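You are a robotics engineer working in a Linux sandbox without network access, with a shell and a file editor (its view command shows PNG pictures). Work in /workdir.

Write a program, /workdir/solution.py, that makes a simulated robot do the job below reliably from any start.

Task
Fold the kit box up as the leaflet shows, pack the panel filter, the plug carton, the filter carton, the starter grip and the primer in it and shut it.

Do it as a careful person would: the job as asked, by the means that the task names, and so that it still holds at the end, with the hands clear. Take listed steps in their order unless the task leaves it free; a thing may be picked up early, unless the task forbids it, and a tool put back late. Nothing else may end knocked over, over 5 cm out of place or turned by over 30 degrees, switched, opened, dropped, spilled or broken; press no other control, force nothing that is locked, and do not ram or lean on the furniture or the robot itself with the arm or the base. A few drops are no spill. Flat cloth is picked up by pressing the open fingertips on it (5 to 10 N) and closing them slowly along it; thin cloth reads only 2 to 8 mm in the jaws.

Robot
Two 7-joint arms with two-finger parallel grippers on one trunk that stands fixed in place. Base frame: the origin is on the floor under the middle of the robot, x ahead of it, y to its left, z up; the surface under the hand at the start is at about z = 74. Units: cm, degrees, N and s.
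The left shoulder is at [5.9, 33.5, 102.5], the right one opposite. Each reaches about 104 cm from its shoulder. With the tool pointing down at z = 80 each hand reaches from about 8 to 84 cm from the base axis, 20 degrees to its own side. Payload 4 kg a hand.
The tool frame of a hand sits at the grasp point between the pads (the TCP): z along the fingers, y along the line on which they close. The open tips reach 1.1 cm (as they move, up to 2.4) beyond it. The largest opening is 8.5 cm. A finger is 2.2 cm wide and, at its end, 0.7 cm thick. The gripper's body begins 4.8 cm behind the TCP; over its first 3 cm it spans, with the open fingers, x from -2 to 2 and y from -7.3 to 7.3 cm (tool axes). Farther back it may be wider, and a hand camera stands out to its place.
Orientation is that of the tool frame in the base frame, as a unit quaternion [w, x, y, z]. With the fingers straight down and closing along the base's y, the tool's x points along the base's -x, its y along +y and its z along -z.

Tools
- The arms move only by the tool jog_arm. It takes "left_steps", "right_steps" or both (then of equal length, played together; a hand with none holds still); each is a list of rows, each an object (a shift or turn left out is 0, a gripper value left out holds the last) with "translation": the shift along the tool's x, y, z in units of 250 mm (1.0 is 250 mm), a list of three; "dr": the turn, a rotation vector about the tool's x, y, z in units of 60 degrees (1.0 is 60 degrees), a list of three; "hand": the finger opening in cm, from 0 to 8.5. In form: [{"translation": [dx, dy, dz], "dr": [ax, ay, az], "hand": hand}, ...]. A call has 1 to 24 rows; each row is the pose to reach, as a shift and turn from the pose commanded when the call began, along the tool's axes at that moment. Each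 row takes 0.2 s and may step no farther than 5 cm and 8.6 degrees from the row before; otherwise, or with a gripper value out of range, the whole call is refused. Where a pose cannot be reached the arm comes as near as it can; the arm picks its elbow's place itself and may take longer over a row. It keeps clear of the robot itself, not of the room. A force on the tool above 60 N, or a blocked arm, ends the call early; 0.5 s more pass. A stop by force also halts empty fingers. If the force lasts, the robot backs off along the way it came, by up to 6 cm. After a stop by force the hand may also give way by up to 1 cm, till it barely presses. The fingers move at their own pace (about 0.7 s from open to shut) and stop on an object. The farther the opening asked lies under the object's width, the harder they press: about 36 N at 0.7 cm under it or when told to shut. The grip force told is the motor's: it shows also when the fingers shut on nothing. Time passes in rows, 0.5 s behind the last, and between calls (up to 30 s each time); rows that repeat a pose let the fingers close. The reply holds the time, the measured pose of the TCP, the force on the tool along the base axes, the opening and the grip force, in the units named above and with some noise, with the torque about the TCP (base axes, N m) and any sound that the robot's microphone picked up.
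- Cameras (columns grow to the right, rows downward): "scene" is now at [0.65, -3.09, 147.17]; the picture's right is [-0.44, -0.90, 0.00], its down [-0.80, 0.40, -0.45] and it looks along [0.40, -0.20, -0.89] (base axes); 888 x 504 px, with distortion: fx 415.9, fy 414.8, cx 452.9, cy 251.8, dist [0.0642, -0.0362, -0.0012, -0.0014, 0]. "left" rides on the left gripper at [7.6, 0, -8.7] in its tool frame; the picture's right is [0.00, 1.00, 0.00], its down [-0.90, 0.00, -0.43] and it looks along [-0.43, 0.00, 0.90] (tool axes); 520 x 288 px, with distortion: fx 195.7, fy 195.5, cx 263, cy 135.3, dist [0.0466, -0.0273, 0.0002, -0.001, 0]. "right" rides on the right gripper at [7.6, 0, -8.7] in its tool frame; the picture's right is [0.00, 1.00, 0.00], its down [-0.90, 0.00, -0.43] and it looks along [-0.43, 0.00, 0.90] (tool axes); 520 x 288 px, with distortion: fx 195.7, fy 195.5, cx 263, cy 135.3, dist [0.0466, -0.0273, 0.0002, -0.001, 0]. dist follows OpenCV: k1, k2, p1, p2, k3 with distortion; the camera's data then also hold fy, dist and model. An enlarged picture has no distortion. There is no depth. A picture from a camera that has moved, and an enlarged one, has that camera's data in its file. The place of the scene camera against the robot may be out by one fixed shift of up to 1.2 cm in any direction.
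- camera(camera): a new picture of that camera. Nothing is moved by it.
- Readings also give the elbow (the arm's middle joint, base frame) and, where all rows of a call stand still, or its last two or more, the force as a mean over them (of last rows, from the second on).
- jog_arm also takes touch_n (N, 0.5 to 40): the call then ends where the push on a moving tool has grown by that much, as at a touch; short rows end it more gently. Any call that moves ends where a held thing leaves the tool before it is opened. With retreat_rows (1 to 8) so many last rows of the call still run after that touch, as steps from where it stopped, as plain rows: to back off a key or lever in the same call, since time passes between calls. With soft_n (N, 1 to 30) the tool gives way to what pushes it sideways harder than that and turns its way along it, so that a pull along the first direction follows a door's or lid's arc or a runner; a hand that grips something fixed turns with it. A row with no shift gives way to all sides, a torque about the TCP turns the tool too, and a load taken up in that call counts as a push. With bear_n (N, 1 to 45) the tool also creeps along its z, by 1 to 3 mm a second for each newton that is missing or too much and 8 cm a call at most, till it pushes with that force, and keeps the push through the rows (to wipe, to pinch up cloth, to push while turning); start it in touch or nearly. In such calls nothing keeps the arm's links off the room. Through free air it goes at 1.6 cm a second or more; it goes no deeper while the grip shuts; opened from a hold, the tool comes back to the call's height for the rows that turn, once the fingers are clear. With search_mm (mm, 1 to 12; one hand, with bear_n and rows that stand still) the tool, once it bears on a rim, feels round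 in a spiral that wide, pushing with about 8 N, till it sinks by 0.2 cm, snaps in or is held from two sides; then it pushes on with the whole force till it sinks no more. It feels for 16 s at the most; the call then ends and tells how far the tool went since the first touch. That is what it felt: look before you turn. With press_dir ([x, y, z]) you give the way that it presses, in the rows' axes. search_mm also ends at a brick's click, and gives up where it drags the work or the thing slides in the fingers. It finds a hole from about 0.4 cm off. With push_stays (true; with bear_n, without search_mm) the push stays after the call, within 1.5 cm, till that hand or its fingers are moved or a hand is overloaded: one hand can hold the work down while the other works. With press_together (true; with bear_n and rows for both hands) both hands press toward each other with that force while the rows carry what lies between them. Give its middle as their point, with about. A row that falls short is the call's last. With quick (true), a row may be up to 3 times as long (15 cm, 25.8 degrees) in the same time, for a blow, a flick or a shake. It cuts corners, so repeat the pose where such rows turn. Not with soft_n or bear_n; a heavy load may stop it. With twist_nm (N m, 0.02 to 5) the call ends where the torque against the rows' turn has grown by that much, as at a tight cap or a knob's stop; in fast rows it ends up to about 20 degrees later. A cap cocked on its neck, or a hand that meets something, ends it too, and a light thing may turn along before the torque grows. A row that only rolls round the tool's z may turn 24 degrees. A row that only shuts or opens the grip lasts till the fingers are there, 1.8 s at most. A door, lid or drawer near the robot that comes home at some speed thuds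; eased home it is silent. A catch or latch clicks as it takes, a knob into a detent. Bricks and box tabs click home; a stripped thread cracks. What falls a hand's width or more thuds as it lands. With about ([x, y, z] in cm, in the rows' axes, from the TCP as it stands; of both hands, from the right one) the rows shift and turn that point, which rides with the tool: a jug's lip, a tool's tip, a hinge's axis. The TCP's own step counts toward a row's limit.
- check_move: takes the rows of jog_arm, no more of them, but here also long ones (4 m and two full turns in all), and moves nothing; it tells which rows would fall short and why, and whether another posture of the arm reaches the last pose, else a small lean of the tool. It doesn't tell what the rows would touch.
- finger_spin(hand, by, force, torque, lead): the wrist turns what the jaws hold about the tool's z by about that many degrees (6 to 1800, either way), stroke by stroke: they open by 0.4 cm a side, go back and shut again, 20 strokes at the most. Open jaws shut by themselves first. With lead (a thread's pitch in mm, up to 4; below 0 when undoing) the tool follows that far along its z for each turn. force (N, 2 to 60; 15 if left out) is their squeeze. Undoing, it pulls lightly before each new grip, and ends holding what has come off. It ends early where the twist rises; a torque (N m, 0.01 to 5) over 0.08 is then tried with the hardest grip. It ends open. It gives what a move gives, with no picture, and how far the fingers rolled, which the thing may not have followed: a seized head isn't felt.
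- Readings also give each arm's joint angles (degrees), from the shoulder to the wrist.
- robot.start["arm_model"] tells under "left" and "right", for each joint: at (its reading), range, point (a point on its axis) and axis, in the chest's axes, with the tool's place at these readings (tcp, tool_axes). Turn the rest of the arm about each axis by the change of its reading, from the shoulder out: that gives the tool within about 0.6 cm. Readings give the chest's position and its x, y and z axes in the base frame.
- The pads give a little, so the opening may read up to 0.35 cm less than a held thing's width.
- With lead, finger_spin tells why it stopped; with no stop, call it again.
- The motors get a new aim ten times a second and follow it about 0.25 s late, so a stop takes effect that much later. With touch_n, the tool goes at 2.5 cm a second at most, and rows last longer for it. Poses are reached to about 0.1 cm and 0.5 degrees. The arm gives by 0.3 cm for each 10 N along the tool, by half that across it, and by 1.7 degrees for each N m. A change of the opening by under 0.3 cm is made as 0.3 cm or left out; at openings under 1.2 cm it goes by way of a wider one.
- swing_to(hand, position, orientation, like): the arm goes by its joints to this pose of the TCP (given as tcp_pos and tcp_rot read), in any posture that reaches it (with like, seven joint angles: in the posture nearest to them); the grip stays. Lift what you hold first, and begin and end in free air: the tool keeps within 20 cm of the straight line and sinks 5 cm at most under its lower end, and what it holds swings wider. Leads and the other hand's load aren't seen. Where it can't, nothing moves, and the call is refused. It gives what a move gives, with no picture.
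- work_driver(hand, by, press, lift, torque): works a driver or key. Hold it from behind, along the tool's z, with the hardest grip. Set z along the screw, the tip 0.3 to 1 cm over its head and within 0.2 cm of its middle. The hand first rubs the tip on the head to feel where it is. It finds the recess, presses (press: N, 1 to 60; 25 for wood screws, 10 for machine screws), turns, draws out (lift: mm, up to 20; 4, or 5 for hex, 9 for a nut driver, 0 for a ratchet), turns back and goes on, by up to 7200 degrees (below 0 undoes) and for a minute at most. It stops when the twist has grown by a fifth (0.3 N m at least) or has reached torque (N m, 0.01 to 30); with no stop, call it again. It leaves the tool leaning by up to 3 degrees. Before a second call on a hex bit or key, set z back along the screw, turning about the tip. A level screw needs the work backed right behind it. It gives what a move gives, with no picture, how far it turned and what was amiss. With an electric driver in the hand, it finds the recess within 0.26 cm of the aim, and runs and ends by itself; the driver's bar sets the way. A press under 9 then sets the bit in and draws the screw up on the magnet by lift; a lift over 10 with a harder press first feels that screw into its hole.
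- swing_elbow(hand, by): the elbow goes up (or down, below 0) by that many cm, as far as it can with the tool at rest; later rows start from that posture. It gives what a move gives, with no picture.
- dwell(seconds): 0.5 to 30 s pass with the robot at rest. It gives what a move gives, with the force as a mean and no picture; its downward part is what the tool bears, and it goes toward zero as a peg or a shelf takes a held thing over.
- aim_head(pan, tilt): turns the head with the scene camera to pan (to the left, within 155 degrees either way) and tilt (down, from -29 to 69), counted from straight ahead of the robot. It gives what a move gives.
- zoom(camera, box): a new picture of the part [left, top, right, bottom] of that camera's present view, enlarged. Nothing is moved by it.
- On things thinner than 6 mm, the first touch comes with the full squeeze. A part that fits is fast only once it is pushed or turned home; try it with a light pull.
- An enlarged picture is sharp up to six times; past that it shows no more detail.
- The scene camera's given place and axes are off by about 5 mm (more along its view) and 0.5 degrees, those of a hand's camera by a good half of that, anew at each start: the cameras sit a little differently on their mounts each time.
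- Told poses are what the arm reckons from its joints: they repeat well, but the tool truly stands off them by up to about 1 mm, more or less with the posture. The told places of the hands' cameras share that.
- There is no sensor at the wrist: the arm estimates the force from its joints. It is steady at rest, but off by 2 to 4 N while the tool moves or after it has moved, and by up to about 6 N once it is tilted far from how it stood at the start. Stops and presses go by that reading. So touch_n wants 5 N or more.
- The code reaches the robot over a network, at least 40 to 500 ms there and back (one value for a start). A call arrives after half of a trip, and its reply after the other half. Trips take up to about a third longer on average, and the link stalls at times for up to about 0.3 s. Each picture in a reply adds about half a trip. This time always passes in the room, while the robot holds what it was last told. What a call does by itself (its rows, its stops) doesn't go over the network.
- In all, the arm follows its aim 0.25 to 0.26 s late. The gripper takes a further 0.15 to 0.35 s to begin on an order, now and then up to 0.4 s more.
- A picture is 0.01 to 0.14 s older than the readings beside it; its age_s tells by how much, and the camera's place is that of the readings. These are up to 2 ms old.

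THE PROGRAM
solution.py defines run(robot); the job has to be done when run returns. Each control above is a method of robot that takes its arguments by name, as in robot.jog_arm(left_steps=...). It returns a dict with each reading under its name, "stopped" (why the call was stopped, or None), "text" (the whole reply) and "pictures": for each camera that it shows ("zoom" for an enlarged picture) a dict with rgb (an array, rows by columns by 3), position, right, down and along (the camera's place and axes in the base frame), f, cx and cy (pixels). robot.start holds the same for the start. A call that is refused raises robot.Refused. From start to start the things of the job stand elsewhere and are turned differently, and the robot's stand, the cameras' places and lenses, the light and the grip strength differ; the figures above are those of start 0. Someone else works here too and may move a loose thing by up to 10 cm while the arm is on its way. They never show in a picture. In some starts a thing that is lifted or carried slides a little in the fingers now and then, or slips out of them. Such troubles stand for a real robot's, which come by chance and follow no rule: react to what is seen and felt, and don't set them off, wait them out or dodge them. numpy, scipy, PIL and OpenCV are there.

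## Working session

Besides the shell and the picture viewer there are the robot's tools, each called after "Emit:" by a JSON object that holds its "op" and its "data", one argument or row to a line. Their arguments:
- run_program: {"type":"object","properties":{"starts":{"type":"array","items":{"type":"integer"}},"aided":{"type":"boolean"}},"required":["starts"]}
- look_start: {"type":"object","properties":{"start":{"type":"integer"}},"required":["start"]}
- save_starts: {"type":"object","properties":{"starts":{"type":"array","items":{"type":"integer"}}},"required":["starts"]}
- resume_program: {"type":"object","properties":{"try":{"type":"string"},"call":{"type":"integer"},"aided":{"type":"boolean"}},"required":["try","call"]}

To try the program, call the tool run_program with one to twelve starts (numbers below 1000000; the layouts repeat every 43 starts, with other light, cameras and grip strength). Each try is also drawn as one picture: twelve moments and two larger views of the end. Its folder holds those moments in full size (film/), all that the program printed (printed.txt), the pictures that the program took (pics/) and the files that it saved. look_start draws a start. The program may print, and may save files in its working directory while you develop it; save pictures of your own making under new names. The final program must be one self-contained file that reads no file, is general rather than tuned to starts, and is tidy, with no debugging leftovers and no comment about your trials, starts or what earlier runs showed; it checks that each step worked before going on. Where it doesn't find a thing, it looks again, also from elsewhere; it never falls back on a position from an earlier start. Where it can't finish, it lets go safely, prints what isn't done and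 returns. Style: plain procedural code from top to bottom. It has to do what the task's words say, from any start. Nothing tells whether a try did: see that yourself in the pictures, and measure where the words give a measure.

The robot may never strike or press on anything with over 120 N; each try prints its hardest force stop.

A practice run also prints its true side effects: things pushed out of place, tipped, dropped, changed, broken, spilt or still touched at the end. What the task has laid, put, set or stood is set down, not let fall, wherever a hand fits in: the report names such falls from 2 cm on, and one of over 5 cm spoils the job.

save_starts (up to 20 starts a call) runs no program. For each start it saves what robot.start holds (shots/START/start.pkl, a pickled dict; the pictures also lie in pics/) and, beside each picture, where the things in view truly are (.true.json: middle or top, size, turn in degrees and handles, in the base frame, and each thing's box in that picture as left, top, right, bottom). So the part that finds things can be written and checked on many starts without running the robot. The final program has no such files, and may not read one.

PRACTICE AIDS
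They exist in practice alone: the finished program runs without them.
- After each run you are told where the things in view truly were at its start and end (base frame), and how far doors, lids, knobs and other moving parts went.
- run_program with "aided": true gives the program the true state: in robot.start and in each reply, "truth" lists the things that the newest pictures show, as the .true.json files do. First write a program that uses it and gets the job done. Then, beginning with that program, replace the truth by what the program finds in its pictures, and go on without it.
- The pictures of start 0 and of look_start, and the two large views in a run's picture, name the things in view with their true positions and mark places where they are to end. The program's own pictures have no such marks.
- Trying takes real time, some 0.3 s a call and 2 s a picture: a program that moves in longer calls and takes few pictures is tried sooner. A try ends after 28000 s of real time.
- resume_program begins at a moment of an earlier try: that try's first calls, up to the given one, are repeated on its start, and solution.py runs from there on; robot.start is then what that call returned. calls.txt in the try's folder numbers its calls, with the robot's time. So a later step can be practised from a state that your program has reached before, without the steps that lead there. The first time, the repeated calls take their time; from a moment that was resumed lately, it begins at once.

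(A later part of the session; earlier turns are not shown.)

```bash
cd /workdir && cat mk && wc -l dev/f*.py && cat dev/f6_job.py
```

```text
#!/usr/bin/env python3
# ./mk final | ./mk [from=RUN_START:CALL:STEP] [stop=N] [tries=N] [with=dev/x.py]
import sys,pickle,glob,base64,py_compile
o=dict(a.split('=') if '=' in a else (a,1) for a in sys.argv[1:])
s=''.join(open(f).read() for f in sorted(glob.glob('/workdir/dev/f[0-9]_*.py')))
if 'final' not in o:
    d=open('/workdir/dev/dbg.py').read()
    if 'from' in o:
        r,n,k=o['from'].split(':'); st=pickle.load(open(glob.glob(f'/workdir/runs/{r}/**/states.pkl',recursive=True)[0],'rb'))
        kn=pickle.loads(st['snaps'][int(n)]); kn['leaflet']=st['leaflet']
        d=d.replace('RESUME = None',f"RESUME={{'n':{n},'step':{k},'known':pickle.loads(base64.b64decode({base64.b64encode(pickle.dumps(kn))!r}))}}")
    if 'stop' in o: d=d.replace('STOP = None',f"STOP = {o['stop']}")
    if 'tries' in o: d=d.replace('TRIES = 4',f"TRIES = {o['tries']}")
    s+=d+(open(o['with']).read() if 'with' in o else '')
open('/workdir/solution.py','w').write(s); py_compile.compile('/workdir/solution.py',doraise=True)
  191 dev/f1_head.py
  268 dev/f2_vis.py
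  149 dev/f3_parts.py
  207 dev/f4_move.py
  231 dev/f5_pack.py
  592 dev/f6_job.py
 1638 total


# ---------------------------------------------------------------- making room for the work

def find_blank():
    """Turn the head until the scene camera shows the flat blank. Gives the picture."""
    for pan in (0, 25, -25):
        note(known['robot'].aim_head(pan=pan, tilt=55))
        picture = look('scene')
        known['pan'], known['box'] = pan, search_box(picture, {}, np.arange(-180, 180, 4))
        if fit_box(picture, known['box'], {})[1] > 0.4:
            return picture
    raise RuntimeError('the blank is not found')


def survey():
    """Find the blank, the parts, the leaflet and the table's edge, and true the cameras up on the blank."""
    move_both({hand: [(frame([40, -38 * SIDE[hand], TABLE + 30], known['aims'][hand][:3, :3]), 8.5)] for hand in SIDE})
    for hand in SIDE:
        unwind(hand)
    overview = find_blank()
    known['scene size'] = overview['light'].shape[::-1]
    known['leaflet'] = find_leaflet(overview)
    pictures = [look_closer(box_points(4))]
    x, y = np.clip(known['box'][:2], [44, -3], [53, 12])
    for side in (20, 190):
        views = {hand: [frame([x - nearer, y - 15 * SIDE[hand], TABLE + 23], headed(hand, side)) for nearer in (0, 3, 6)]
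                 for hand in SIDE}
        move_both({hand: flight(hand, off_leaflet(views[hand]), 23) for hand in SIDE}, step=4.5, hold=2)
        pictures += [look(hand) for hand in SIDE]
    calibrate(pictures, known['box'])
    overview = prepared(overview, 'scene')
    known['leaflet'], known['edge'] = find_leaflet(overview), find_table_edge(overview)
    look_for_parts(PARTS)


def choose_place(stage, bother):
    """The best place for the box in a stage of the work, if it is worth the bother, and the parts in the way to it."""
    here = known['box']
    grid = np.zeros((400, 400), np.uint8)
    frames = panel_frames(here, known['folds'])
    shapes = [carry(np.linalg.inv(on_table(here)) @ frames[name], at_height(panel[3], 0))[:, :2] for name, panel in PANELS.items()]
    shapes += [np.array([(s * x0, y0), (s * x1, y0), (s * x1, y1), (s * x0, y1)]) for x0, x1, y0, y1 in stage['spots'] for s in (-1, 1)]
    for shape in shapes:
        cv2.fillPoly(grid, [np.round(shape * 4 + 200).astype(np.int32)], 1)
    room = cv2.distanceTransform(1 - grid, cv2.DIST_L2, 5) / 4
    loose = [name for name in known['parts'] if name not in known['packed']]
    points = [part_points(name)[::3] for name in loose]
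    owners = np.repeat(loose, [len(p) for p in points])
    points = np.vstack(points + [np.zeros((0, 3))])
    leaflet = cKDTree(known['leaflet'])
    balls = np.array([(s * x, y, z, r) for x, y, z, r in stage['balls'] for s in (-1, 1)])

    def in_the_way(place):
        near = np.zeros(len(points), bool)
        for t in (0.25, 0.5, 0.75, 1):
            cells = np.clip(np.round(carry(np.linalg.inv(on_table(between(here, place, t))), points)[:, :2] * 4 + 200), 0, 399)
            near |= room[cells[:, 1].astype(int), cells[:, 0].astype(int)] < (0.6 if t == 1 else 0.3)
        return sorted(set(owners[near]))

    def drawbacks(place):
        pose = on_table(place)
        strained = min(max(wrist_strain(hand, carry(pose, [SIDE[hand] * x, y, z]))
                           for hand, wrists in zip(hands, stage['wrists']) for x, y, z in wrists)
                       for hands in OTHER.items())
        y, from_edge, from_robot = stage['front']
        too_near = max(known['edge'] + from_edge - carry(pose, [(-9.7, y, 0), (9.7, y, 0)])[:, 0].min(),
                       from_robot - carry(pose, [0, y, 0])[0])
        on_leaflet = (balls[:, 3] - leaflet.query(carry(pose, balls[:, :3]))[0]).max()
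        return (5 * strained + 5 * max(0, too_near) + 3 * max(0, on_leaflet)
                + 0.6 * max(0, abs(place[2] + 90) - 10) + 0.5 * max(0, abs(place[1] - 5) - 9)
                + 0.1 * np.linalg.norm((place - here) * [1, 1, 0.3]) + bother * (place is not here))

    places = [here] + [np.array([x, y, yaw]) for x in np.arange(40, 57.0) for y in range(-8, 19, 2) for yaw in range(-105, -74, 5)]
    ranked = sorted(((drawbacks(place), place) for place in places), key=lambda pair: pair[0])[:400]
    place = min(ranked, key=lambda pair: pair[0] + 4 * len(in_the_way(pair[1])))[1]
    taken = np.argwhere(grid[::4, ::4])[:, ::-1] - 50.0
    return place, in_the_way(place), np.vstack([carry(on_table(between(here, place, t)), at_height(taken, 0))[:, :2] for t in (0, 0.5, 1)])


def far_hand():
    """The hand on the side that is away from the leaflet."""
    return 'left' if known['leaflet'][:, 1].mean() <= 0 else 'right'


def slide_box(goal):
    """Pinch a standing wall and slide the box along the table by it."""
    hand = far_hand()
    if known['folds'].get('front wall') == 90:
        free = pinched = (0, -6.85)
        axes, shut = lean(camera=(SIDE[hand], 0, 0)), 0.7
    else:
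        free, pinched = (10.1 * SIDE[hand], 0), (9.55 * SIDE[hand], 0)
        axes, shut = lean(), 0

    def at(z):
        return tip([*free, z], axes, 3.5)

    travel(hand, at(9.6), 3.5)
    locate_box()
    move(hand, [at(9.6), at(6.2)])
    lower(hand, at(2.8))
    grip(hand, shut, hold=2)
    start, known['box'] = known['box'], goal
    move(hand, [tip([*pinched, 2.8], axes, 3.5, between(start, goal, t)) for t in (0.25, 0.5, 0.75, 1)],
         step=1, turn=3, hold=1)
    grip(hand, 3.5)
    move(hand, [at(7)])
    park(hand)
    locate_box()


def make_room(stage):
    """Bring the box to where the arms can do this stage, after setting aside the parts that are in the way."""
    bother = 1000 if stage == 'first side' else 1.5
    for _ in range(9):
        look_for_parts([name for name in PARTS if name not in known['packed']])
        locate_box()
        place, in_the_way, taken = choose_place(STAGES[stage], bother)
        if in_the_way:
            set_aside(in_the_way[0], taken)
        elif place is known['box']:
            return
        else:
            slide_box(place)
            bother *= 1.7
    raise RuntimeError('the box does not get to a place with room to work')


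# ---------------------------------------------------------------- folding

def hold(hand, y, against=(0, 0)):
    """Pin the card to the table with closed fingers, leaning aside and braced against a push from one side."""
    s = SIDE[hand]
    point = np.array([2.5 * s, y, 0.88])
    leans = [rot([0, 0, 1], -s * swing) @ lean(-32 * s, 0, (s, 0, 0)) for swing in (0, 15, 30, 45)]
    axes = on_table(known['box'])[:3, :3].T @ off_leaflet([tip(point + [0, 0, 5], axes) for axes in leans])[:3, :3]
    travel(hand, tip(point + [0, 0, 9], axes), 0)
    locate_box()
    move(hand, [tip(point + [0, 0, z], axes) for z in (9, 0.6)], hold=2)
    idle, push = force(hand), np.zeros(3)
    for share in (0.5, 1, 1):
        point += (push - share * np.array([-4 * against[0], -4 * against[1], 24])) / 14
        move(hand, [tip(point, axes)], step=0.6, hold=2)
        push = force(hand) - idle
    known['holding'].add(hand)
    if push[2] < 15:
        raise RuntimeError('the %s hand does not bear on the card' % hand)
    move(hand, [tip(point, axes)], hold=2, bear_n=float(idle[2] + 24), press_dir=(-axes[2]).tolist(), push_stays=True)


def look_from_side(hand, y):
    """A picture of the box from a hand beside it, level with this Y."""
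    s = SIDE[hand]
    travel(hand, tip([17 * s, y, 14], lean(-20 * s, 0, (s, 0, 0)), 8.5), 8.5, hold=3)
    picture = look(hand)
    park(hand)
    return picture


def bend(hand, name, along, length, top, push):
    """Fold a panel up to the angle top with the back of a finger, from where it stands, and let it spring back.

    A flat panel is first raised by friction on its edge, which may hook under the fingertip; so it is
    then taken anew with its edge higher up on the finger.
    """
    _, point, direction, _ = PANELS[name]
    outward = np.array([-direction[1], direction[0], 0.0])
    origin = np.array([*point, 0.0]) + along * np.abs([*direction, 0])
    axes = lean(camera=(0, 1, 0) if outward[0] else (SIDE[hand], 0, 0))
    now, last = known['folds'].get(name, 0), top if top < 95 else 60

    def at(out, up):
        return tip(origin + outward * (out + 0.65) + [0, 0, up], axes)

    def along_edge(first, last, below):
        return [at(length * cos(a) - (push if a <= 40 else 1.0), max(length * sin(a) - below(a), -0.15))
                for a in (*range(0, 71, 10), top) if first <= a <= last]

    out, up = length * cos(now) + (0.55 if now < 8 else 1.0), max(length * sin(now) - 1, -0.15)
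    travel(hand, at(out, 7), 0)
    move(hand, [at(out, up + 3.2)])
    lower(hand, at(out, up + 1.1))
    move(hand, [at(out, up + 1.1)], hold=1)
    origin -= np.clip(fingertip(hand) - (origin + outward * (out + 0.65) + [0, 0, up + 1.1]), -0.3, 0.3)
    move(hand, [at(out, up)], step=0.6, hold=2)
    if now < 8:
        idle = force(hand) @ outward
        move(hand, along_edge(0, 40, lambda a: 0.15), step=0.4, hold=2)
        if force(hand) @ outward - idle < 2:
            move(hand, [at(length + 1, 4), at(length + 1, 7)])
            return
        move(hand, along_edge(50, last, lambda a: np.interp(a, [40, 80], [0.15, 0.4])), step=0.5, hold=2)
        now = known['folds'][name] = 0.6 * (last - 18)
        if top > last:
            move(hand, [at(0.5 * length + 1, 0.9 * length), at(length + 0.8, 2.5), at(length + 0.8, length * sin(now) - 1)], step=1)
    radius = 0.78 * length
    over = [at(radius * cos(a) + 0.15 * sin(a), 0.15 + radius * sin(a) - 0.15 * cos(a))
            for a in (*range(90, top, 15), top) if top > last]
    if now < 32 or over:
        move(hand, along_edge(now - 5, last, lambda a: 1.0) + [at(0.1 * length, 0.8 * length)] * bool(over) + over, step=0.5, hold=2)
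    away = 1.5 if over else 2.8
    move(hand, over[::-1] + [at(1.5, 0.85 * length), at(away, 0.85 * length), at(away, 7)], step=1.2)
    known['folds'][name] = 0.6 * (min(top, 160) - 13)


def fold_up(hand, name, along, length, top, least):
    """Fold a panel over until it stays at the least angle by itself."""
    locate_box()
    for attempt in range(4):
        if known['folds'].get(name, 0) < least:
            bend(hand, name, along, length, top, 1.0 + 0.15 * attempt + 0.2 * (length < 4.5))
            if name.endswith('side') and known['folds'].get(name, 0) > 60:
                known['folds'].update({f'{hand} {end} ear': -28 for end in ('front', 'back')})
            from_above = look(hand)
            park(hand)
            fold_angle([locate_box(), from_above], name, 0, 110)
    if known['folds'][name] < least:
        raise RuntimeError('the %s does not stay up' % name)


def fold_sides():
    """Fold the sides up. The first one serves as a handle to bring the box to a good place for the rest."""
    for hand, stage in ((far_hand(), 'first side'), (OTHER[far_hand()], 'walls')):
        if known['folds'].get(hand + ' side', 0) < 72:
            make_room(stage)
            hold(OTHER[hand], 0, against=(SIDE[hand], 0))
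            fold_up(hand, hand + ' side', 0, 4.9, 168, 72)
            park(OTHER[hand])


def sweep_ear(hand, end):
    """Push an ear round the side's end, then open the fingers astride the side and sweep the ear flat against it.

    The fingertips lead and stay low: a push higher up would draw the side inward and jam the ear on the floor.
    """
    s, e = SIDE[hand], 1 if end == 'back' else -1

    def at(out, beyond, tilt, z=0.9):
        return tip([s * (9.65 + out), e * (6.82 + beyond), z], lean(-s * tilt))

    def astride(beyond, z=0.8):
        return tip([s * 9.35, e * (6.82 + beyond), z], lean(0, -8 * e), 3), 3

    def behind_ear(angle):
        gap = 1.25 * abs(cos(angle)) + 1.1 * abs(sin(angle)) + 0.15
        return at(0.2 - 3.9 * sin(angle) + gap * cos(angle), 3.9 * cos(angle) + gap * sin(angle),
                  np.interp(angle, [30, 90], [22, 0]))

    travel(hand, at(3.6, 0.3, 22, 8), 0)
    move(hand, [at(3.6, 0.3, 22)])
    move(hand, [behind_ear(angle) for angle in range(-30, 61, 15)], step=1)
    move(hand, [astride(3.3)], step=0.7, hold=3)
    move(hand, [astride(-3.2)], step=1, hold=1)
    move(hand, [astride(3.3), astride(3.6, 8)], step=1.5)
    known['folds'][f'{hand} {end} ear'] = 82


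def fold_ears():
    make_room('walls')
    for hand in ('left', 'right'):
        hold(OTHER[hand], 0)
        for attempt in range(4):
            picture = locate_box()
            for end in ('front', 'back'):
                fold_angle([picture], f'{hand} {end} ear', -45, 110)
            undone = [end for end in ('front', 'back') if known['folds'][f'{hand} {end} ear'] < 68]
            if not undone:
                break
            if attempt == 3:
                raise RuntimeError('the %s ears do not stay in' % hand)
            for end in undone:
                sweep_ear(hand, end)
            park(hand)
        park(OTHER[hand])


def lift_front_wall(hand):
    """Pinch the standing inner wall and raise the front wall by it, so that a finger will get under it."""
    def at(angle, width):
        fold = np.array([-7.17 - 4.92 * cos(angle) - 0.64 * cos(angle + 3), 0.15 + 4.92 * sin(angle) + 0.64 * sin(angle + 3)])
        y, z = fold + 2.2 * np.array([sin(angle / 2), cos(angle / 2)])
        return tip([0, y, z], lean(0, -angle / 2, (SIDE[hand], 0, 0))), width

    start = at(0, 0)[0]
    travel(hand, raised(start, 6), 4.5)
    move(hand, [start])
    grip(hand, 0)
    if opening(hand) < 0.15:
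        raise RuntimeError('the inner wall is not between the fingers')
    move(hand, [at(angle, 0) for angle in range(5, 56, 10)], step=0.6, hold=1)
    move(hand, [at(angle, 0) for angle in range(45, 24, -10)], step=0.8)
    grip(hand, 4.5, hold=0)
    move(hand, [known['aims'][hand] @ frame([0, 0, -6])])
    known['folds']['front wall'] = 25
    park(hand)
    if fold_angle([locate_box()], 'front wall', 0, 80) < 14:
        raise RuntimeError('the front wall does not stay off the table')


def roll_front_wall(hand):
    """Stand the front wall up with one finger, roll the inner wall over the ears with the other, and pinch the two."""
    def at(y, z, tilt, width=8.5):
        axes = lean(0, tilt, (SIDE[hand], 0, 0))
        return tip(np.array([0, y, z]) + axes[:, 1] * np.sign(axes[1, 1]) * max(width, 1.1) / 2, axes, width), width

    travel(hand, at(-14, 7, 30)[0], 8.5, hold=2)
    move(hand, [at(-13.5, 1, 30)], hold=1)
    move(hand, [at(-11.6, 1, 30), at(-10.9, 2, 32), at(-10.1, 2.9, 34), at(-9.1, 3.8, 36), at(-7.1, 4.5, 38)], step=0.5, hold=1)
    move(hand, [at(-7.1, 4.5, 38, width) for width in np.linspace(8.5, 3.5, 13)], hold=3)
    move(hand, [at(-7.4, 3.9, 30, 3.5), at(-7.4, 3, 18, 3.5)], step=0.4, turn=4, hold=1)
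    move(hand, [at(-7.4, 2.6, 4, 3.5)], step=0.4, turn=4, hold=1)
    move(hand, [at(-7.35, 2.3, 0, width) for width in (3.1, 2.7, 2.3, 1.9)], step=0.4, hold=3)
    move(hand, [at(-7.35, 1.9, 0, 1.5), at(-7.35, 1.4, 0, 0.2)], step=0.3, hold=12)
    if not 0.6 < opening(hand) < 2.3:
        raise RuntimeError('the inner wall is not rolled in')


def press_tabs_home(hand):
    """Press on the inner edge of the wall that the other hand pinches, harder by steps, until both tabs have clicked.

    A finger that slides off the edge is set farther out the next time, and one that presses in vain farther in.
    """
    s = SIDE[hand]
    axes = lean(-32 * s, -10, (s, 0, 0))
    move(hand, [tip(point, axes) for point in ([2.5 * s, 3, 3], [3 * s, 2, 9], [6 * s, -6.5, 8.5])], hold=2)
    known['holding'].discard(hand)
    known['aims'][hand] = measured(hand)
    y = fingertip(OTHER[hand])[1] + 0.28
    for _ in range(3):
        move(hand, [tip([6 * s, y, 6.8], axes)], hold=2)
        idle = force(hand)
        for z in (5.6, 4.9, 4.4, 4, 3.7, 3.4, 3.2):
            move(hand, [tip([6 * s, y, z], axes)], step=0.3, hold=3)
            slid_off = fingertip(hand)[2] < 5.4
            if known['clicks'] >= 2 or slid_off or np.linalg.norm(force(hand) - idle) > 43:
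                break
        move(hand, [tip([6 * s, y, 6.8], axes)], step=0.6)
        if known['clicks'] >= 2:
            return
        y += -0.3 if slid_off else 0.2
    raise RuntimeError('the tabs have not clicked home')


def measure_front(hand):
    """Look from the side how the front wall and the inner wall stand."""
    pictures = [locate_box(), look_from_side(hand, -11)]
    stands = [{'front wall': wall, 'wall top': top, 'inner wall': inner} for inner in range(0, 121, 8)
              for wall, top in [(wall, 0) for wall in range(0, 65, 8)] + [(wall, 25) for wall in range(30, 71, 8)]]
    fit_folds(pictures, 'inner wall', stands)
    fold_angle([locate_box(), pictures[1]], 'front wall', 0, 80)


def fold_front_wall():
    hand = 'left' if carry(on_table(known['box']), [0, -26, 0])[1] > 0 else 'right'
    if known['clicks'] < 2:
        if 'front wall' in known['folds']:
            measure_front(hand)
        make_room('walls')
        hold(OTHER[hand], 3, against=(0, -1))
        if known['folds'].get('front wall', 0) < 14:
            known['folds']['front wall'] = 0
            fold_up(hand, 'inner wall', 0, 4.72, 162, 62)
            lift_front_wall(hand)
        roll_front_wall(hand)
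        press_tabs_home(OTHER[hand])
    known['folds'].update({'front wall': 90, 'wall top': 80, 'inner wall': 100, 'left side': 89, 'right side': 89,
                           'left front ear': 90, 'right front ear': 90})
    grip(hand, 3.5)
    park(*SIDE)


def on_tray(x, angle, out, up):
    """A point that lies out from the back wall's crease and up from the floor of the tray tipped by this angle."""
    return np.array([x, 7.15 - out * cos(angle) + up * sin(angle), 0.15 + out * sin(angle) + up * cos(angle)])


def tip_tray(hand):
    """Fold the back wall: with the lid pinned down, crank the tray up over that crease and let it spring back."""
    def at(angle, out):
        return tip(on_tray(2 * SIDE[hand], angle, out, 1.6) - [0, 0.65, 0], lean(camera=(SIDE[hand], 0, 0)))

    now = known['folds'].get('back wall', 0)
    travel(hand, raised(at(now, 16.5), 6), 0)
    move(hand, [raised(at(now, 16.5), 2)])
    lower(hand, at(now, 16.5))
    move(hand, [at(angle, 13.85) for angle in np.linspace(now, 91, 16)], step=0.8, hold=2)
    move(hand, [at(angle, 14) for angle in range(85, 39, -9)] + [at(38, 17)], step=1.2)
    known['folds'].update({'back wall': 36, 'tipped': True})


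def lower_tray(hand):
    """Press the tipped tray down flat, which raises the lid."""
    def at(angle):
        return tip(on_tray(3 * SIDE[hand], angle, 14, 5.1), lean())

    start = known['folds']['back wall'] + 6
    travel(hand, raised(at(start), 4), 0)
    move(hand, [at(angle) for angle in np.linspace(start, 0, 9)], step=1, hold=2)
    move(hand, [raised(at(0), 5)])
    known['folds']['tipped'] = False
    park(hand)


def flap_hand():
    """The hand that reaches the far end of the lid more easily."""
    far_end = carry(on_table(known['box']), [0, 30, 0])
    return min(SIDE, key=lambda hand: np.linalg.norm(far_end - shoulder(hand)))


def fold_back_wall():
    if not known['folds'].get('tipped'):
        make_room('lid')
    holder = flap_hand()
    hold(holder, 20, against=(0, -1))
    for _ in range(3):
        tip_tray(OTHER[holder])
        park(OTHER[holder])
        if fold_angle([locate_box()], 'back wall', 0, 70) >= 28:
            return
    raise RuntimeError('the back wall does not stay folded')


def fold_wings_and_flap():
    last = flap_hand()
    for hand, name, along, top, least in ((OTHER[last], OTHER[last] + ' wing', 20, 175, 86),
                                          (last, last + ' wing', 20, 175, 86), (last, 'flap', 1.5 * SIDE[last], 86, 32)):
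        if known['folds'].get(name, 0) < least:
            if OTHER[hand] not in known['holding']:
                hold(OTHER[hand], 20, against=(SIDE[hand], 0))
            if hand in known['holding']:
                park(hand)
            fold_up(hand, name, along, 4.13, top, least)
    park(OTHER[last])


def set_tray_down():
    locate_box()
    lower_tray(OTHER[flap_hand()])
    if fold_angle([locate_box()], 'back wall', 0, 70) < 20:
        raise RuntimeError('the tray does not stay down')
    make_room('shutting')


# ---------------------------------------------------------------- shutting

def on_lid(wall, lid, out):
    """(Y, Z) on the lid's outer face, this far out from its crease, at these angles of the back wall and the lid."""
    return (np.array([7.15, 0.15]) + 4.9 * np.array([cos(wall), sin(wall)])
            + out * np.array([cos(wall + lid), sin(wall + lid)]) + 0.15 * np.array([sin(wall + lid), -cos(wall + lid)]))


def on_flap(lid, flap):
    """(Y, Z) on the flap's outer face, a little beyond its middle, with the back wall upright."""
    slope = 90 + lid + flap
    crease_line = on_lid(90, lid, 13.26) - 0.15 * np.array([sin(90 + lid), -cos(90 + lid)])
    return crease_line + 2.3 * np.array([cos(slope), sin(slope)]) + 0.15 * np.array([sin(slope), -cos(slope)])


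def measure_lid(hand):
    """Look from the side how the back wall, the lid and the flap stand. Tells whether the lid is shut."""
    from_side = look_from_side(hand, 0)
    stands = [{'back wall': wall, 'lid': lid} for wall in range(20, 91, 5) for lid in range(0, 97, 6)]
    lid = fit_folds([from_side, look_closer(box_points(14))], 'lid', stands)
    wall = known['folds']['back wall']
    from_above = locate_box()
    stands = [{'back wall': min(90, wall + i), 'lid': lid + k} for i in range(-6, 13, 3) for k in range(-12, 19, 3)]
    if fit_folds([from_side], 'lid', stands) + known['folds']['back wall'] >= 174:
        return True
    fold_angle([from_side, from_above], 'flap', 0, 100)
    return False


def shut_lid():
    """One hand swings the lid over while the other steadies the tray; then they tuck the flap in and press the lid home."""
    pusher = flap_hand()
    tucker, s = OTHER[pusher], SIDE[pusher]
    park(*SIDE)
    locate_box()

    def steadying(z):
        return tip([-6.5 * s, -7, z], lean(45 * s, 24, (-s, 0, 0)))

    def pushing(point, x=0.0):
        return tip([x * s, point[0] + 1.1, point[1]], lean(-25 * s))

    def swinging(angle):
        if angle <= 90:
            return pushing(on_lid(angle, 0, 13.26) - [0, 2])
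        return pushing(on_lid(90, angle - 90, np.interp(angle, [115, 145], [11, 8.5])) + [0, 0.25])

    def tucking(lid, flap, dy=0.0, dz=0.0):
        y, z = on_flap(lid, flap)
        return tip([-4 * s, y - 1.1 + dy, z + 0.15 + dz], lean(15 * s))

    def bracing(y, z):
        return tip([0, y, z], lean(), 7), 7

    travel(tucker, steadying(10), 0)
    locate_box()
    move(tucker, [steadying(10), steadying(6.8)], hold=1)
    move(tucker, [steadying(4.9)], step=0.5, hold=2)
    first = min(known['folds']['back wall'] + known['folds'].get('lid', 0), 140) - 6
    if first < 95:
        _, back, top = carry(np.linalg.inv(on_table(known['box'])), box_points()).max(0) + 2
        travel(pusher, pushing([min(back, 20), top], 18), 0)
        move(pusher, [pushing([back, top], 6), pushing([back, on_lid(first, 0, 13.26)[1] - 1.5]), swinging(first)])
    else:
        travel(pusher, swinging(first - 5), 0)
    angles = [*np.arange(first, 90, 6), 90, *range(95, 141, 5), 146]
    move(pusher, [swinging(angle) for angle in angles if angle >= first], step=1.2, hold=2)
    known['folds'].update({'back wall': 90, 'lid': 56, 'left back ear': 90, 'right back ear': 90})
    move(tucker, [steadying(6.5)], step=0.5)
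    move(tucker, [tip([-13 * s, -9, 11], lean(30 * s, 0, (-s, 0, 0)))])
    move(pusher, [swinging(150)], step=1, hold=2)
    known['folds']['lid'] = 58
    locate_box()
    travel(tucker, tip([-14 * s, -9, 16], lean(15 * s)), height=15)
    move(tucker, [tucking(60, 46, dz=3)])
    move(tucker, [tucking(60, 46), tucking(62, 52)], step=0.6, hold=1)
    move(pusher, [raised(known['aims'][pusher], 5), bracing(9.5, 14), bracing(9.5, 2.5)])
    move(pusher, [bracing(8.4, 2.5)], step=0.5, hold=1)
    for lid, flap in ((63, 75), (64, 90), (66, 102), (66, 115), (70, 114), (74, 112), (78, 110)):
        move(tucker, [tucking(lid, flap)], step=0.4, hold=2)
    move(tucker, [tucking(78, 110, dz=-1.1)], step=0.4, hold=2)
    move(pusher, [bracing(9.5, 2.5), bracing(9.5, 9), (pushing([4.9, 11], 3), 0), pushing(on_lid(90, 78, 7.5) + [0, 2.25], 3)])
    move(pusher, [pushing(on_lid(90, 79, 7.5) + [0, 0.15], 3)], step=0.4, hold=1)
    move(tucker, [tucking(78, 110, dz=0.1), tucking(78, 110, -2.2, 0.2)], step=0.4, hold=1)
    move(pusher, [pushing(on_lid(90, 90, 7.5) - [0, 0.15], 3)], step=0.4, hold=3)
    move(pusher, [raised(known['aims'][pusher], 2.5)], step=0.4)
    known['folds'].update({'lid': 90, 'flap': 90, 'left wing': 90, 'right wing': 90})
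    park(*SIDE)
    if not measure_lid(tucker):
        raise RuntimeError('the lid does not stay shut')


# ---------------------------------------------------------------- the job

def let_go():
    """Set down what is carried, ease off whatever is pressed or pinched, and take both hands clear."""
    if known['carried']:
        hand, name, held = known['carried']
        if squeeze(hand) > 1.5:
            put(hand, name, held, free_place(name, np.append(measured(hand)[:2, 3], 0), np.zeros((0, 2))))
        known['carried'] = None
    for hand in SIDE:
        if opening(hand) > 0.15 and (opening(hand) < 3.2 or squeeze(hand) > 1.5):
            grip(hand, min(8.5, opening(hand) + 2))
    for hand in sorted(SIDE, key=lambda hand: hand in known['holding']):
        try:
            stow(hand)
        except RuntimeError:
            note(known['robot'].swing_elbow(hand=hand, by=20))
            known['aims'][hand] = measured(hand)
            move(hand, [known['aims'][hand] @ frame([0, 0, -3])])
            stow(hand)


STEPS = [('find the blank and the parts', survey), ('fold the sides up', fold_sides), ('fold the ears in', fold_ears),
         ('roll the front wall in', fold_front_wall), ('fold the back wall', fold_back_wall),
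         ('fold the wings and the flap', fold_wings_and_flap), ('set the tray down', set_tray_down),
         *((f'pack the {name}', partial(pack, name)) for name in SLOTS), ('shut the lid', shut_lid)]


def begin(robot):
    known.update(robot=robot, reading=robot.start, clicks=0, mounts={camera: np.zeros(6) for camera in ('scene', *SIDE)},
                 greys={}, views={}, folds={}, parts={}, packed=[], holding=set(), carried=None,
                 leaflet=np.array([[200.0, 0, TABLE]]))
    known['aims'] = {hand: measured(hand) for hand in SIDE}


def work_through(steps):
    for number, (what, step) in enumerate(steps):
        for _ in range(5):
            try:
                step()
                break
            except (RuntimeError, known['robot'].Refused) as trouble:
                print(f'Trouble on the way to {what}: {trouble}.')
                try:
                    let_go()
                except (RuntimeError, known['robot'].Refused) as trouble:
                    print(f'Trouble letting go: {trouble}.')
        else:
            print('Not done: ' + '; '.join(what for what, _ in steps[number:]) + '.')
            return
    print('The kit box is folded, packed and shut.')


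def run(robot):
    begin(robot)
    work_through(STEPS)
```

```bash
cd /workdir && cat dev/f5_pack.py
```

```text
# ---------------------------------------------------------------- handling the parts

def look_for_parts(names):
    """Find these parts with the scene camera, turning the head and then asking the hands' cameras if need be."""
    stow(*SIDE)
    missing = list(names)
    for pan in (0, 30, -30):
        if pan:
            note(known['robot'].aim_head(pan=known['pan'] + pan, tilt=60))
        picture = look('scene')
        for name in list(missing):
            place = find_part(picture, name)
            if place is not None:
                known['parts'][name] = place
                missing.remove(name)
        if not missing:
            break
    if pan:
        note(known['robot'].aim_head(pan=known['pan'], tilt=55))
        look('scene')
    for hand, x, y in ((hand, x, y) for hand in SIDE for x, y in ((known['box'][0], known['box'][1] - 7 * SIDE[hand]),
                                                                   (52, -22 * SIDE[hand]))):
        if missing:
            travel(hand, frame([x, y, TABLE + 22], headed(hand, 270)), 8.5, height=22)
            missing = [name for name in missing if name not in spot_parts(hand, missing)]
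            stow(hand)
    if missing:
        raise RuntimeError('not found: ' + ', '.join(missing))


def spot_parts(hand, names):
    """Note the places of those of the parts that this hand's camera shows whole. Gives their names."""
    picture = look(hand)
    seen = []
    for name in names:
        place = find_part(picture, name)
        if place is not None:
            known['parts'][name] = place
            seen.append(name)
    return seen


def part_points(name, place=None):
    """Points on the top and on the sides of a part."""
    place = known['parts'][name] if place is None else place
    length, width, height = PARTS[name]
    outline = around(mirrored([(length / 2, -width / 2), (length / 2, width / 2)]), 0.4)[0]
    if name == 'primer':
        outline = 1.3 * unit(outline)
    points = np.vstack([at_height(outline * size, z) for size, z in ((1, 1), (1, height), (0.5, height))])
    return carry(on_table(place), points + [0, 0, floor_under(place)])


def obstacles(but):
    return cKDTree(np.vstack([box_points(), known['leaflet']]
                             + [part_points(name) for name in known['parts'] if name != but]))


def wrist_strain(hand, wrist):
    """By how much a place of the wrist lies too far from the shoulder, too near it or too far across the chest."""
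    distance = np.linalg.norm(wrist - shoulder(hand))
    across = SIDE[hand] * wrist[1] - max(0.0, wrist[0] - 26)
    return max(0.0, distance - 71.7, 26.5 - distance, across / 2)


def strain(hand, pose):
    """By how much a pose lies outside what the arm reaches with ease."""
    wrist = carry(pose, [0, 0, -31])
    x, y, _ = wrist - shoulder(hand)
    last_joint = 183 - SIDE[hand] * np.degrees(np.arctan2(y, x)) - heading(hand, pose[:3, :3])
    return max(wrist_strain(hand, wrist), (abs(last_joint) - 145) / 5)


def plan_grasp(name, lengthwise=False):
    """The best way to take a part from above: (hand, pose, its width there, opening), or None if it is hemmed in."""
    place = known['parts'][name]
    things = obstacles(name)
    turns = range(0, 360, 30 if name == 'primer' else 90 if lengthwise else 180)
    shifts = (0,) if name in ('primer', 'starter grip') else (0, 1, -1, 2, -2)
    choices = []
    for turn, shift, pitch, slack in ((t, s, p, k) for t in turns for s in shifts for p in (0, 15, -15) for k in (1.8, 0.8)):
        width = 2.3 if name == 'primer' else PARTS[name][turn % 180 == 0]
        height = floor_under(place) + (0.55 if name == 'primer' else 0.7) + 1.1 * abs(sin(pitch))
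        axes = rot([0, 0, 1], turn) @ lean(pitch, 0, (1, 0, 0))
        pose = tip([shift * (turn % 180 == 0), 0, height], axes, width, place)
        wide = min(8.5, width + slack)
        room = min(clearance(things, raised(pose, up), wide) for up in (0, 3, 7))
        for hand in SIDE:
            side = heading(hand, pose[:3, :3])
            if room > -0.05 and side < 300:
                cost = (3 * max(0, 0.6 - room) + 0.4 * abs(shift) + abs(pitch) / 12 + (slack < 1) + 0.2 * width
                        + max(0, abs(side - 135) - 90) / 50 + 0.02 * SIDE[hand] * place[1]
                        + 2 * max(strain(hand, pose), strain(hand, raised(pose, 8))))
                choices.append((cost, hand, pose, width, wide))
    return min(choices, key=lambda choice: choice[0])[1:] if choices else None


def in_hand(hand, name, held):
    """Whether the hand's camera shows the part between the fingers."""
    picture = look(hand)
    shape = np.vstack([carry(measured(hand) @ held, piece) for piece in part_pieces(name)])
    mask = np.zeros(picture['light'].shape, np.uint8)
    cv2.fillPoly(mask, [cv2.convexHull(np.round(project(picture, shape)).astype(np.int32))], 1)
    return part_masks(picture, name)[0][mask > 0].mean() > 0.12 and squeeze(hand) > 2


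def pick(name, lengthwise=False):
    """Take a part and lift it a little. Gives the hand and the part's frame in the tool's."""
    hovering = None
    for _ in range(5):
        plan = plan_grasp(name, lengthwise)
        if plan is None:
            if lengthwise:
                raise RuntimeError('there is no room for the fingers round the ' + name)
            others = [other for other in known['parts'] if other != name]
            gaps = [cKDTree(part_points(other)).query(part_points(name))[0].min() for other in others]
            nearest = others[int(np.argmin(gaps))]
            set_aside(nearest if min(gaps) < 2.5 and nearest not in known['packed'] else name)
            hovering = None
            continue
        hand, pose, width, wide = plan
        above = raised(pose, 8)
        if hovering == hand and np.linalg.norm(known['aims'][hand][:3, 3] - above[:3, 3]) < 2.5:
            break
        if hovering == OTHER[hand] or np.linalg.norm(known['aims'][OTHER[hand]][:2, 3] - pose[:2, 3]) < 30:
            stow(OTHER[hand])
        travel(hand, above, 8.5, hold=1)
        hovering = hand
        if name not in spot_parts(hand, [other for other in PARTS if other not in known['packed']]):
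            look_for_parts([name])
            hovering = None
    else:
        raise RuntimeError('the %s does not stay where it is seen' % name)
    travel(hand, above, wide, hold=2)
    move(hand, [raised(pose, 2.6)])
    lower(hand, pose)
    for under in (0.25, 0.55, 0.85, 1.15):
        grip(hand, width - under, hold=2)
        if squeeze(hand) >= 5:
            break
    place = known['parts'].pop(name)
    yaw = np.degrees(np.arctan2(pose[1, 0], pose[0, 0]))
    held = np.linalg.inv(pose) @ raised(on_table([*place[:2], yaw if name == 'primer' else place[2]]), floor_under(place))
    known['carried'] = (hand, name, held)
    move(hand, [raised(pose, 2.9)], step=1, hold=1)
    if not in_hand(hand, name, held):
        raise RuntimeError('the %s is not in the hand' % name)
    return hand, held


def carry_to(hand, name, held, pose):
    """Carry a part to above this pose: low over the table, round the raised lid and just over the walls."""
    box = on_table(known['box'])
    start = known['aims'][hand]
    x, y, _ = carry(np.linalg.inv(box), start[:3, 3])
    side = np.sign(x) * max(abs(x), 20)
    path = [frame(carry(box, [side, back, 0]), start[:3, :3]) for back in (y, 5)] if y > 8 and floor_under(pose[:3, 3]) else []
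    known['aims'][hand] = path[-1] if path else start
    path = [start] + path + flight(hand, pose, 0)[:-1]
    known['aims'][hand] = start
    over = -(start[:3, :3] @ held[:3, 3])[2]
    for i, stop in enumerate(path):
        outside = np.maximum(np.abs(in_box(stop[:3, 3])[:2]) - [9.8, 7.3], 0)
        walls = 6.1 if known['folds'].get('left side') else 2.9
        path[i] = frame([*stop[:2, 3], TABLE + over + np.interp(np.linalg.norm(outside), [7, 11], [walls, 2.9])], stop[:3, :3])
    if move(hand, path, hold=1) or squeeze(hand) < 2:
        raise RuntimeError('the %s slipped out of the hand' % name)


def put(hand, name, held, place):
    """Set the held part down at a place (or half a turn round) and take the hand up off it."""
    poses = [raised(on_table(place + [0, 0, turn]), floor_under(place)) @ np.linalg.inv(held) for turn in (0, 180)]
    things = obstacles(name)
    pose = min(poses, key=lambda pose: abs(heading(hand, pose[:3, :3]) - 150) / 100 + strain(hand, pose)
               - 3 * min(0.2, clearance(things, pose, opening(hand) + 0.5)))
    carry_to(hand, name, held, pose)
    move(hand, [raised(pose, 3)], step=1.5, hold=1)
    move(hand, [raised(pose, -0.1)], step=0.4, hold=1, touch_n=7)
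    short = measured(hand)[2, 3] - pose[2, 3]
    if short > 1.4:
        raise RuntimeError('the %s rests on something' % name)
    grip(hand, min(8.5, opening(hand) + 0.7), hold=2)
    known['carried'] = None
    known['parts'][name] = place
    move(hand, [raised(pose, 3), raised(pose, 7), (raised(pose, 11), 8.5)], step=1.5, hold=3)


def free_place(name, near, taken):
    """The nearest place on the bare table that leaves room round a part."""
    things = cKDTree(np.vstack([taken, box_points()[:, :2], known['leaflet'][:, :2]]
                               + [part_points(other)[:, :2] for other in known['parts'] if other != name]))
    places = np.array([(x, y) for x in np.arange(max(known['edge'] + 8, 34), 66, 2) for y in np.arange(-44, 45, 2)])
    costs = np.linalg.norm(places - near[:2], axis=1) + 10 * np.maximum(0, 9 - things.query(places)[0])
    costs += [100 * (floor_under([*place, 0]) > 0) for place in places]
    return np.append(places[costs.argmin()], near[2])


def set_aside(name, taken=np.zeros((0, 2))):
    place = free_place(name, known['parts'][name], taken)
    hand, held = pick(name, lengthwise=True)
    put(hand, name, held, place)
    spot_parts(hand, [name])
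    stow(hand)


def slot_of(name):
    x, y, direction = SLOTS[name]
    return np.append(carry(on_table(known['box']), [x, y, 0])[:2], known['box'][2] + direction)


def well_packed(name):
    """Whether a part lies near its slot and clear of where the wings and the flap go in."""
    x, y, _ = carry(np.linalg.inv(on_table(known['box'])), part_points(name)).T
    near = np.linalg.norm(known['parts'][name][:2] - slot_of(name)[:2]) < 1.2
    return near and np.abs(x).max() < 8.4 and -5.5 < y.min() and y.max() < 5.7


def pack(name):
    if name not in known['parts']:
        look_for_parts([name])
    hand, held = pick(name)
    locate_box()
    put(hand, name, held, slot_of(name))
    if name not in spot_parts(hand, [name]):
        del known['parts'][name]
    park(hand)
    if name not in known['parts'] or not well_packed(name):
        raise RuntimeError('the %s does not lie in its place' % name)
    known['packed'].append(name)
```

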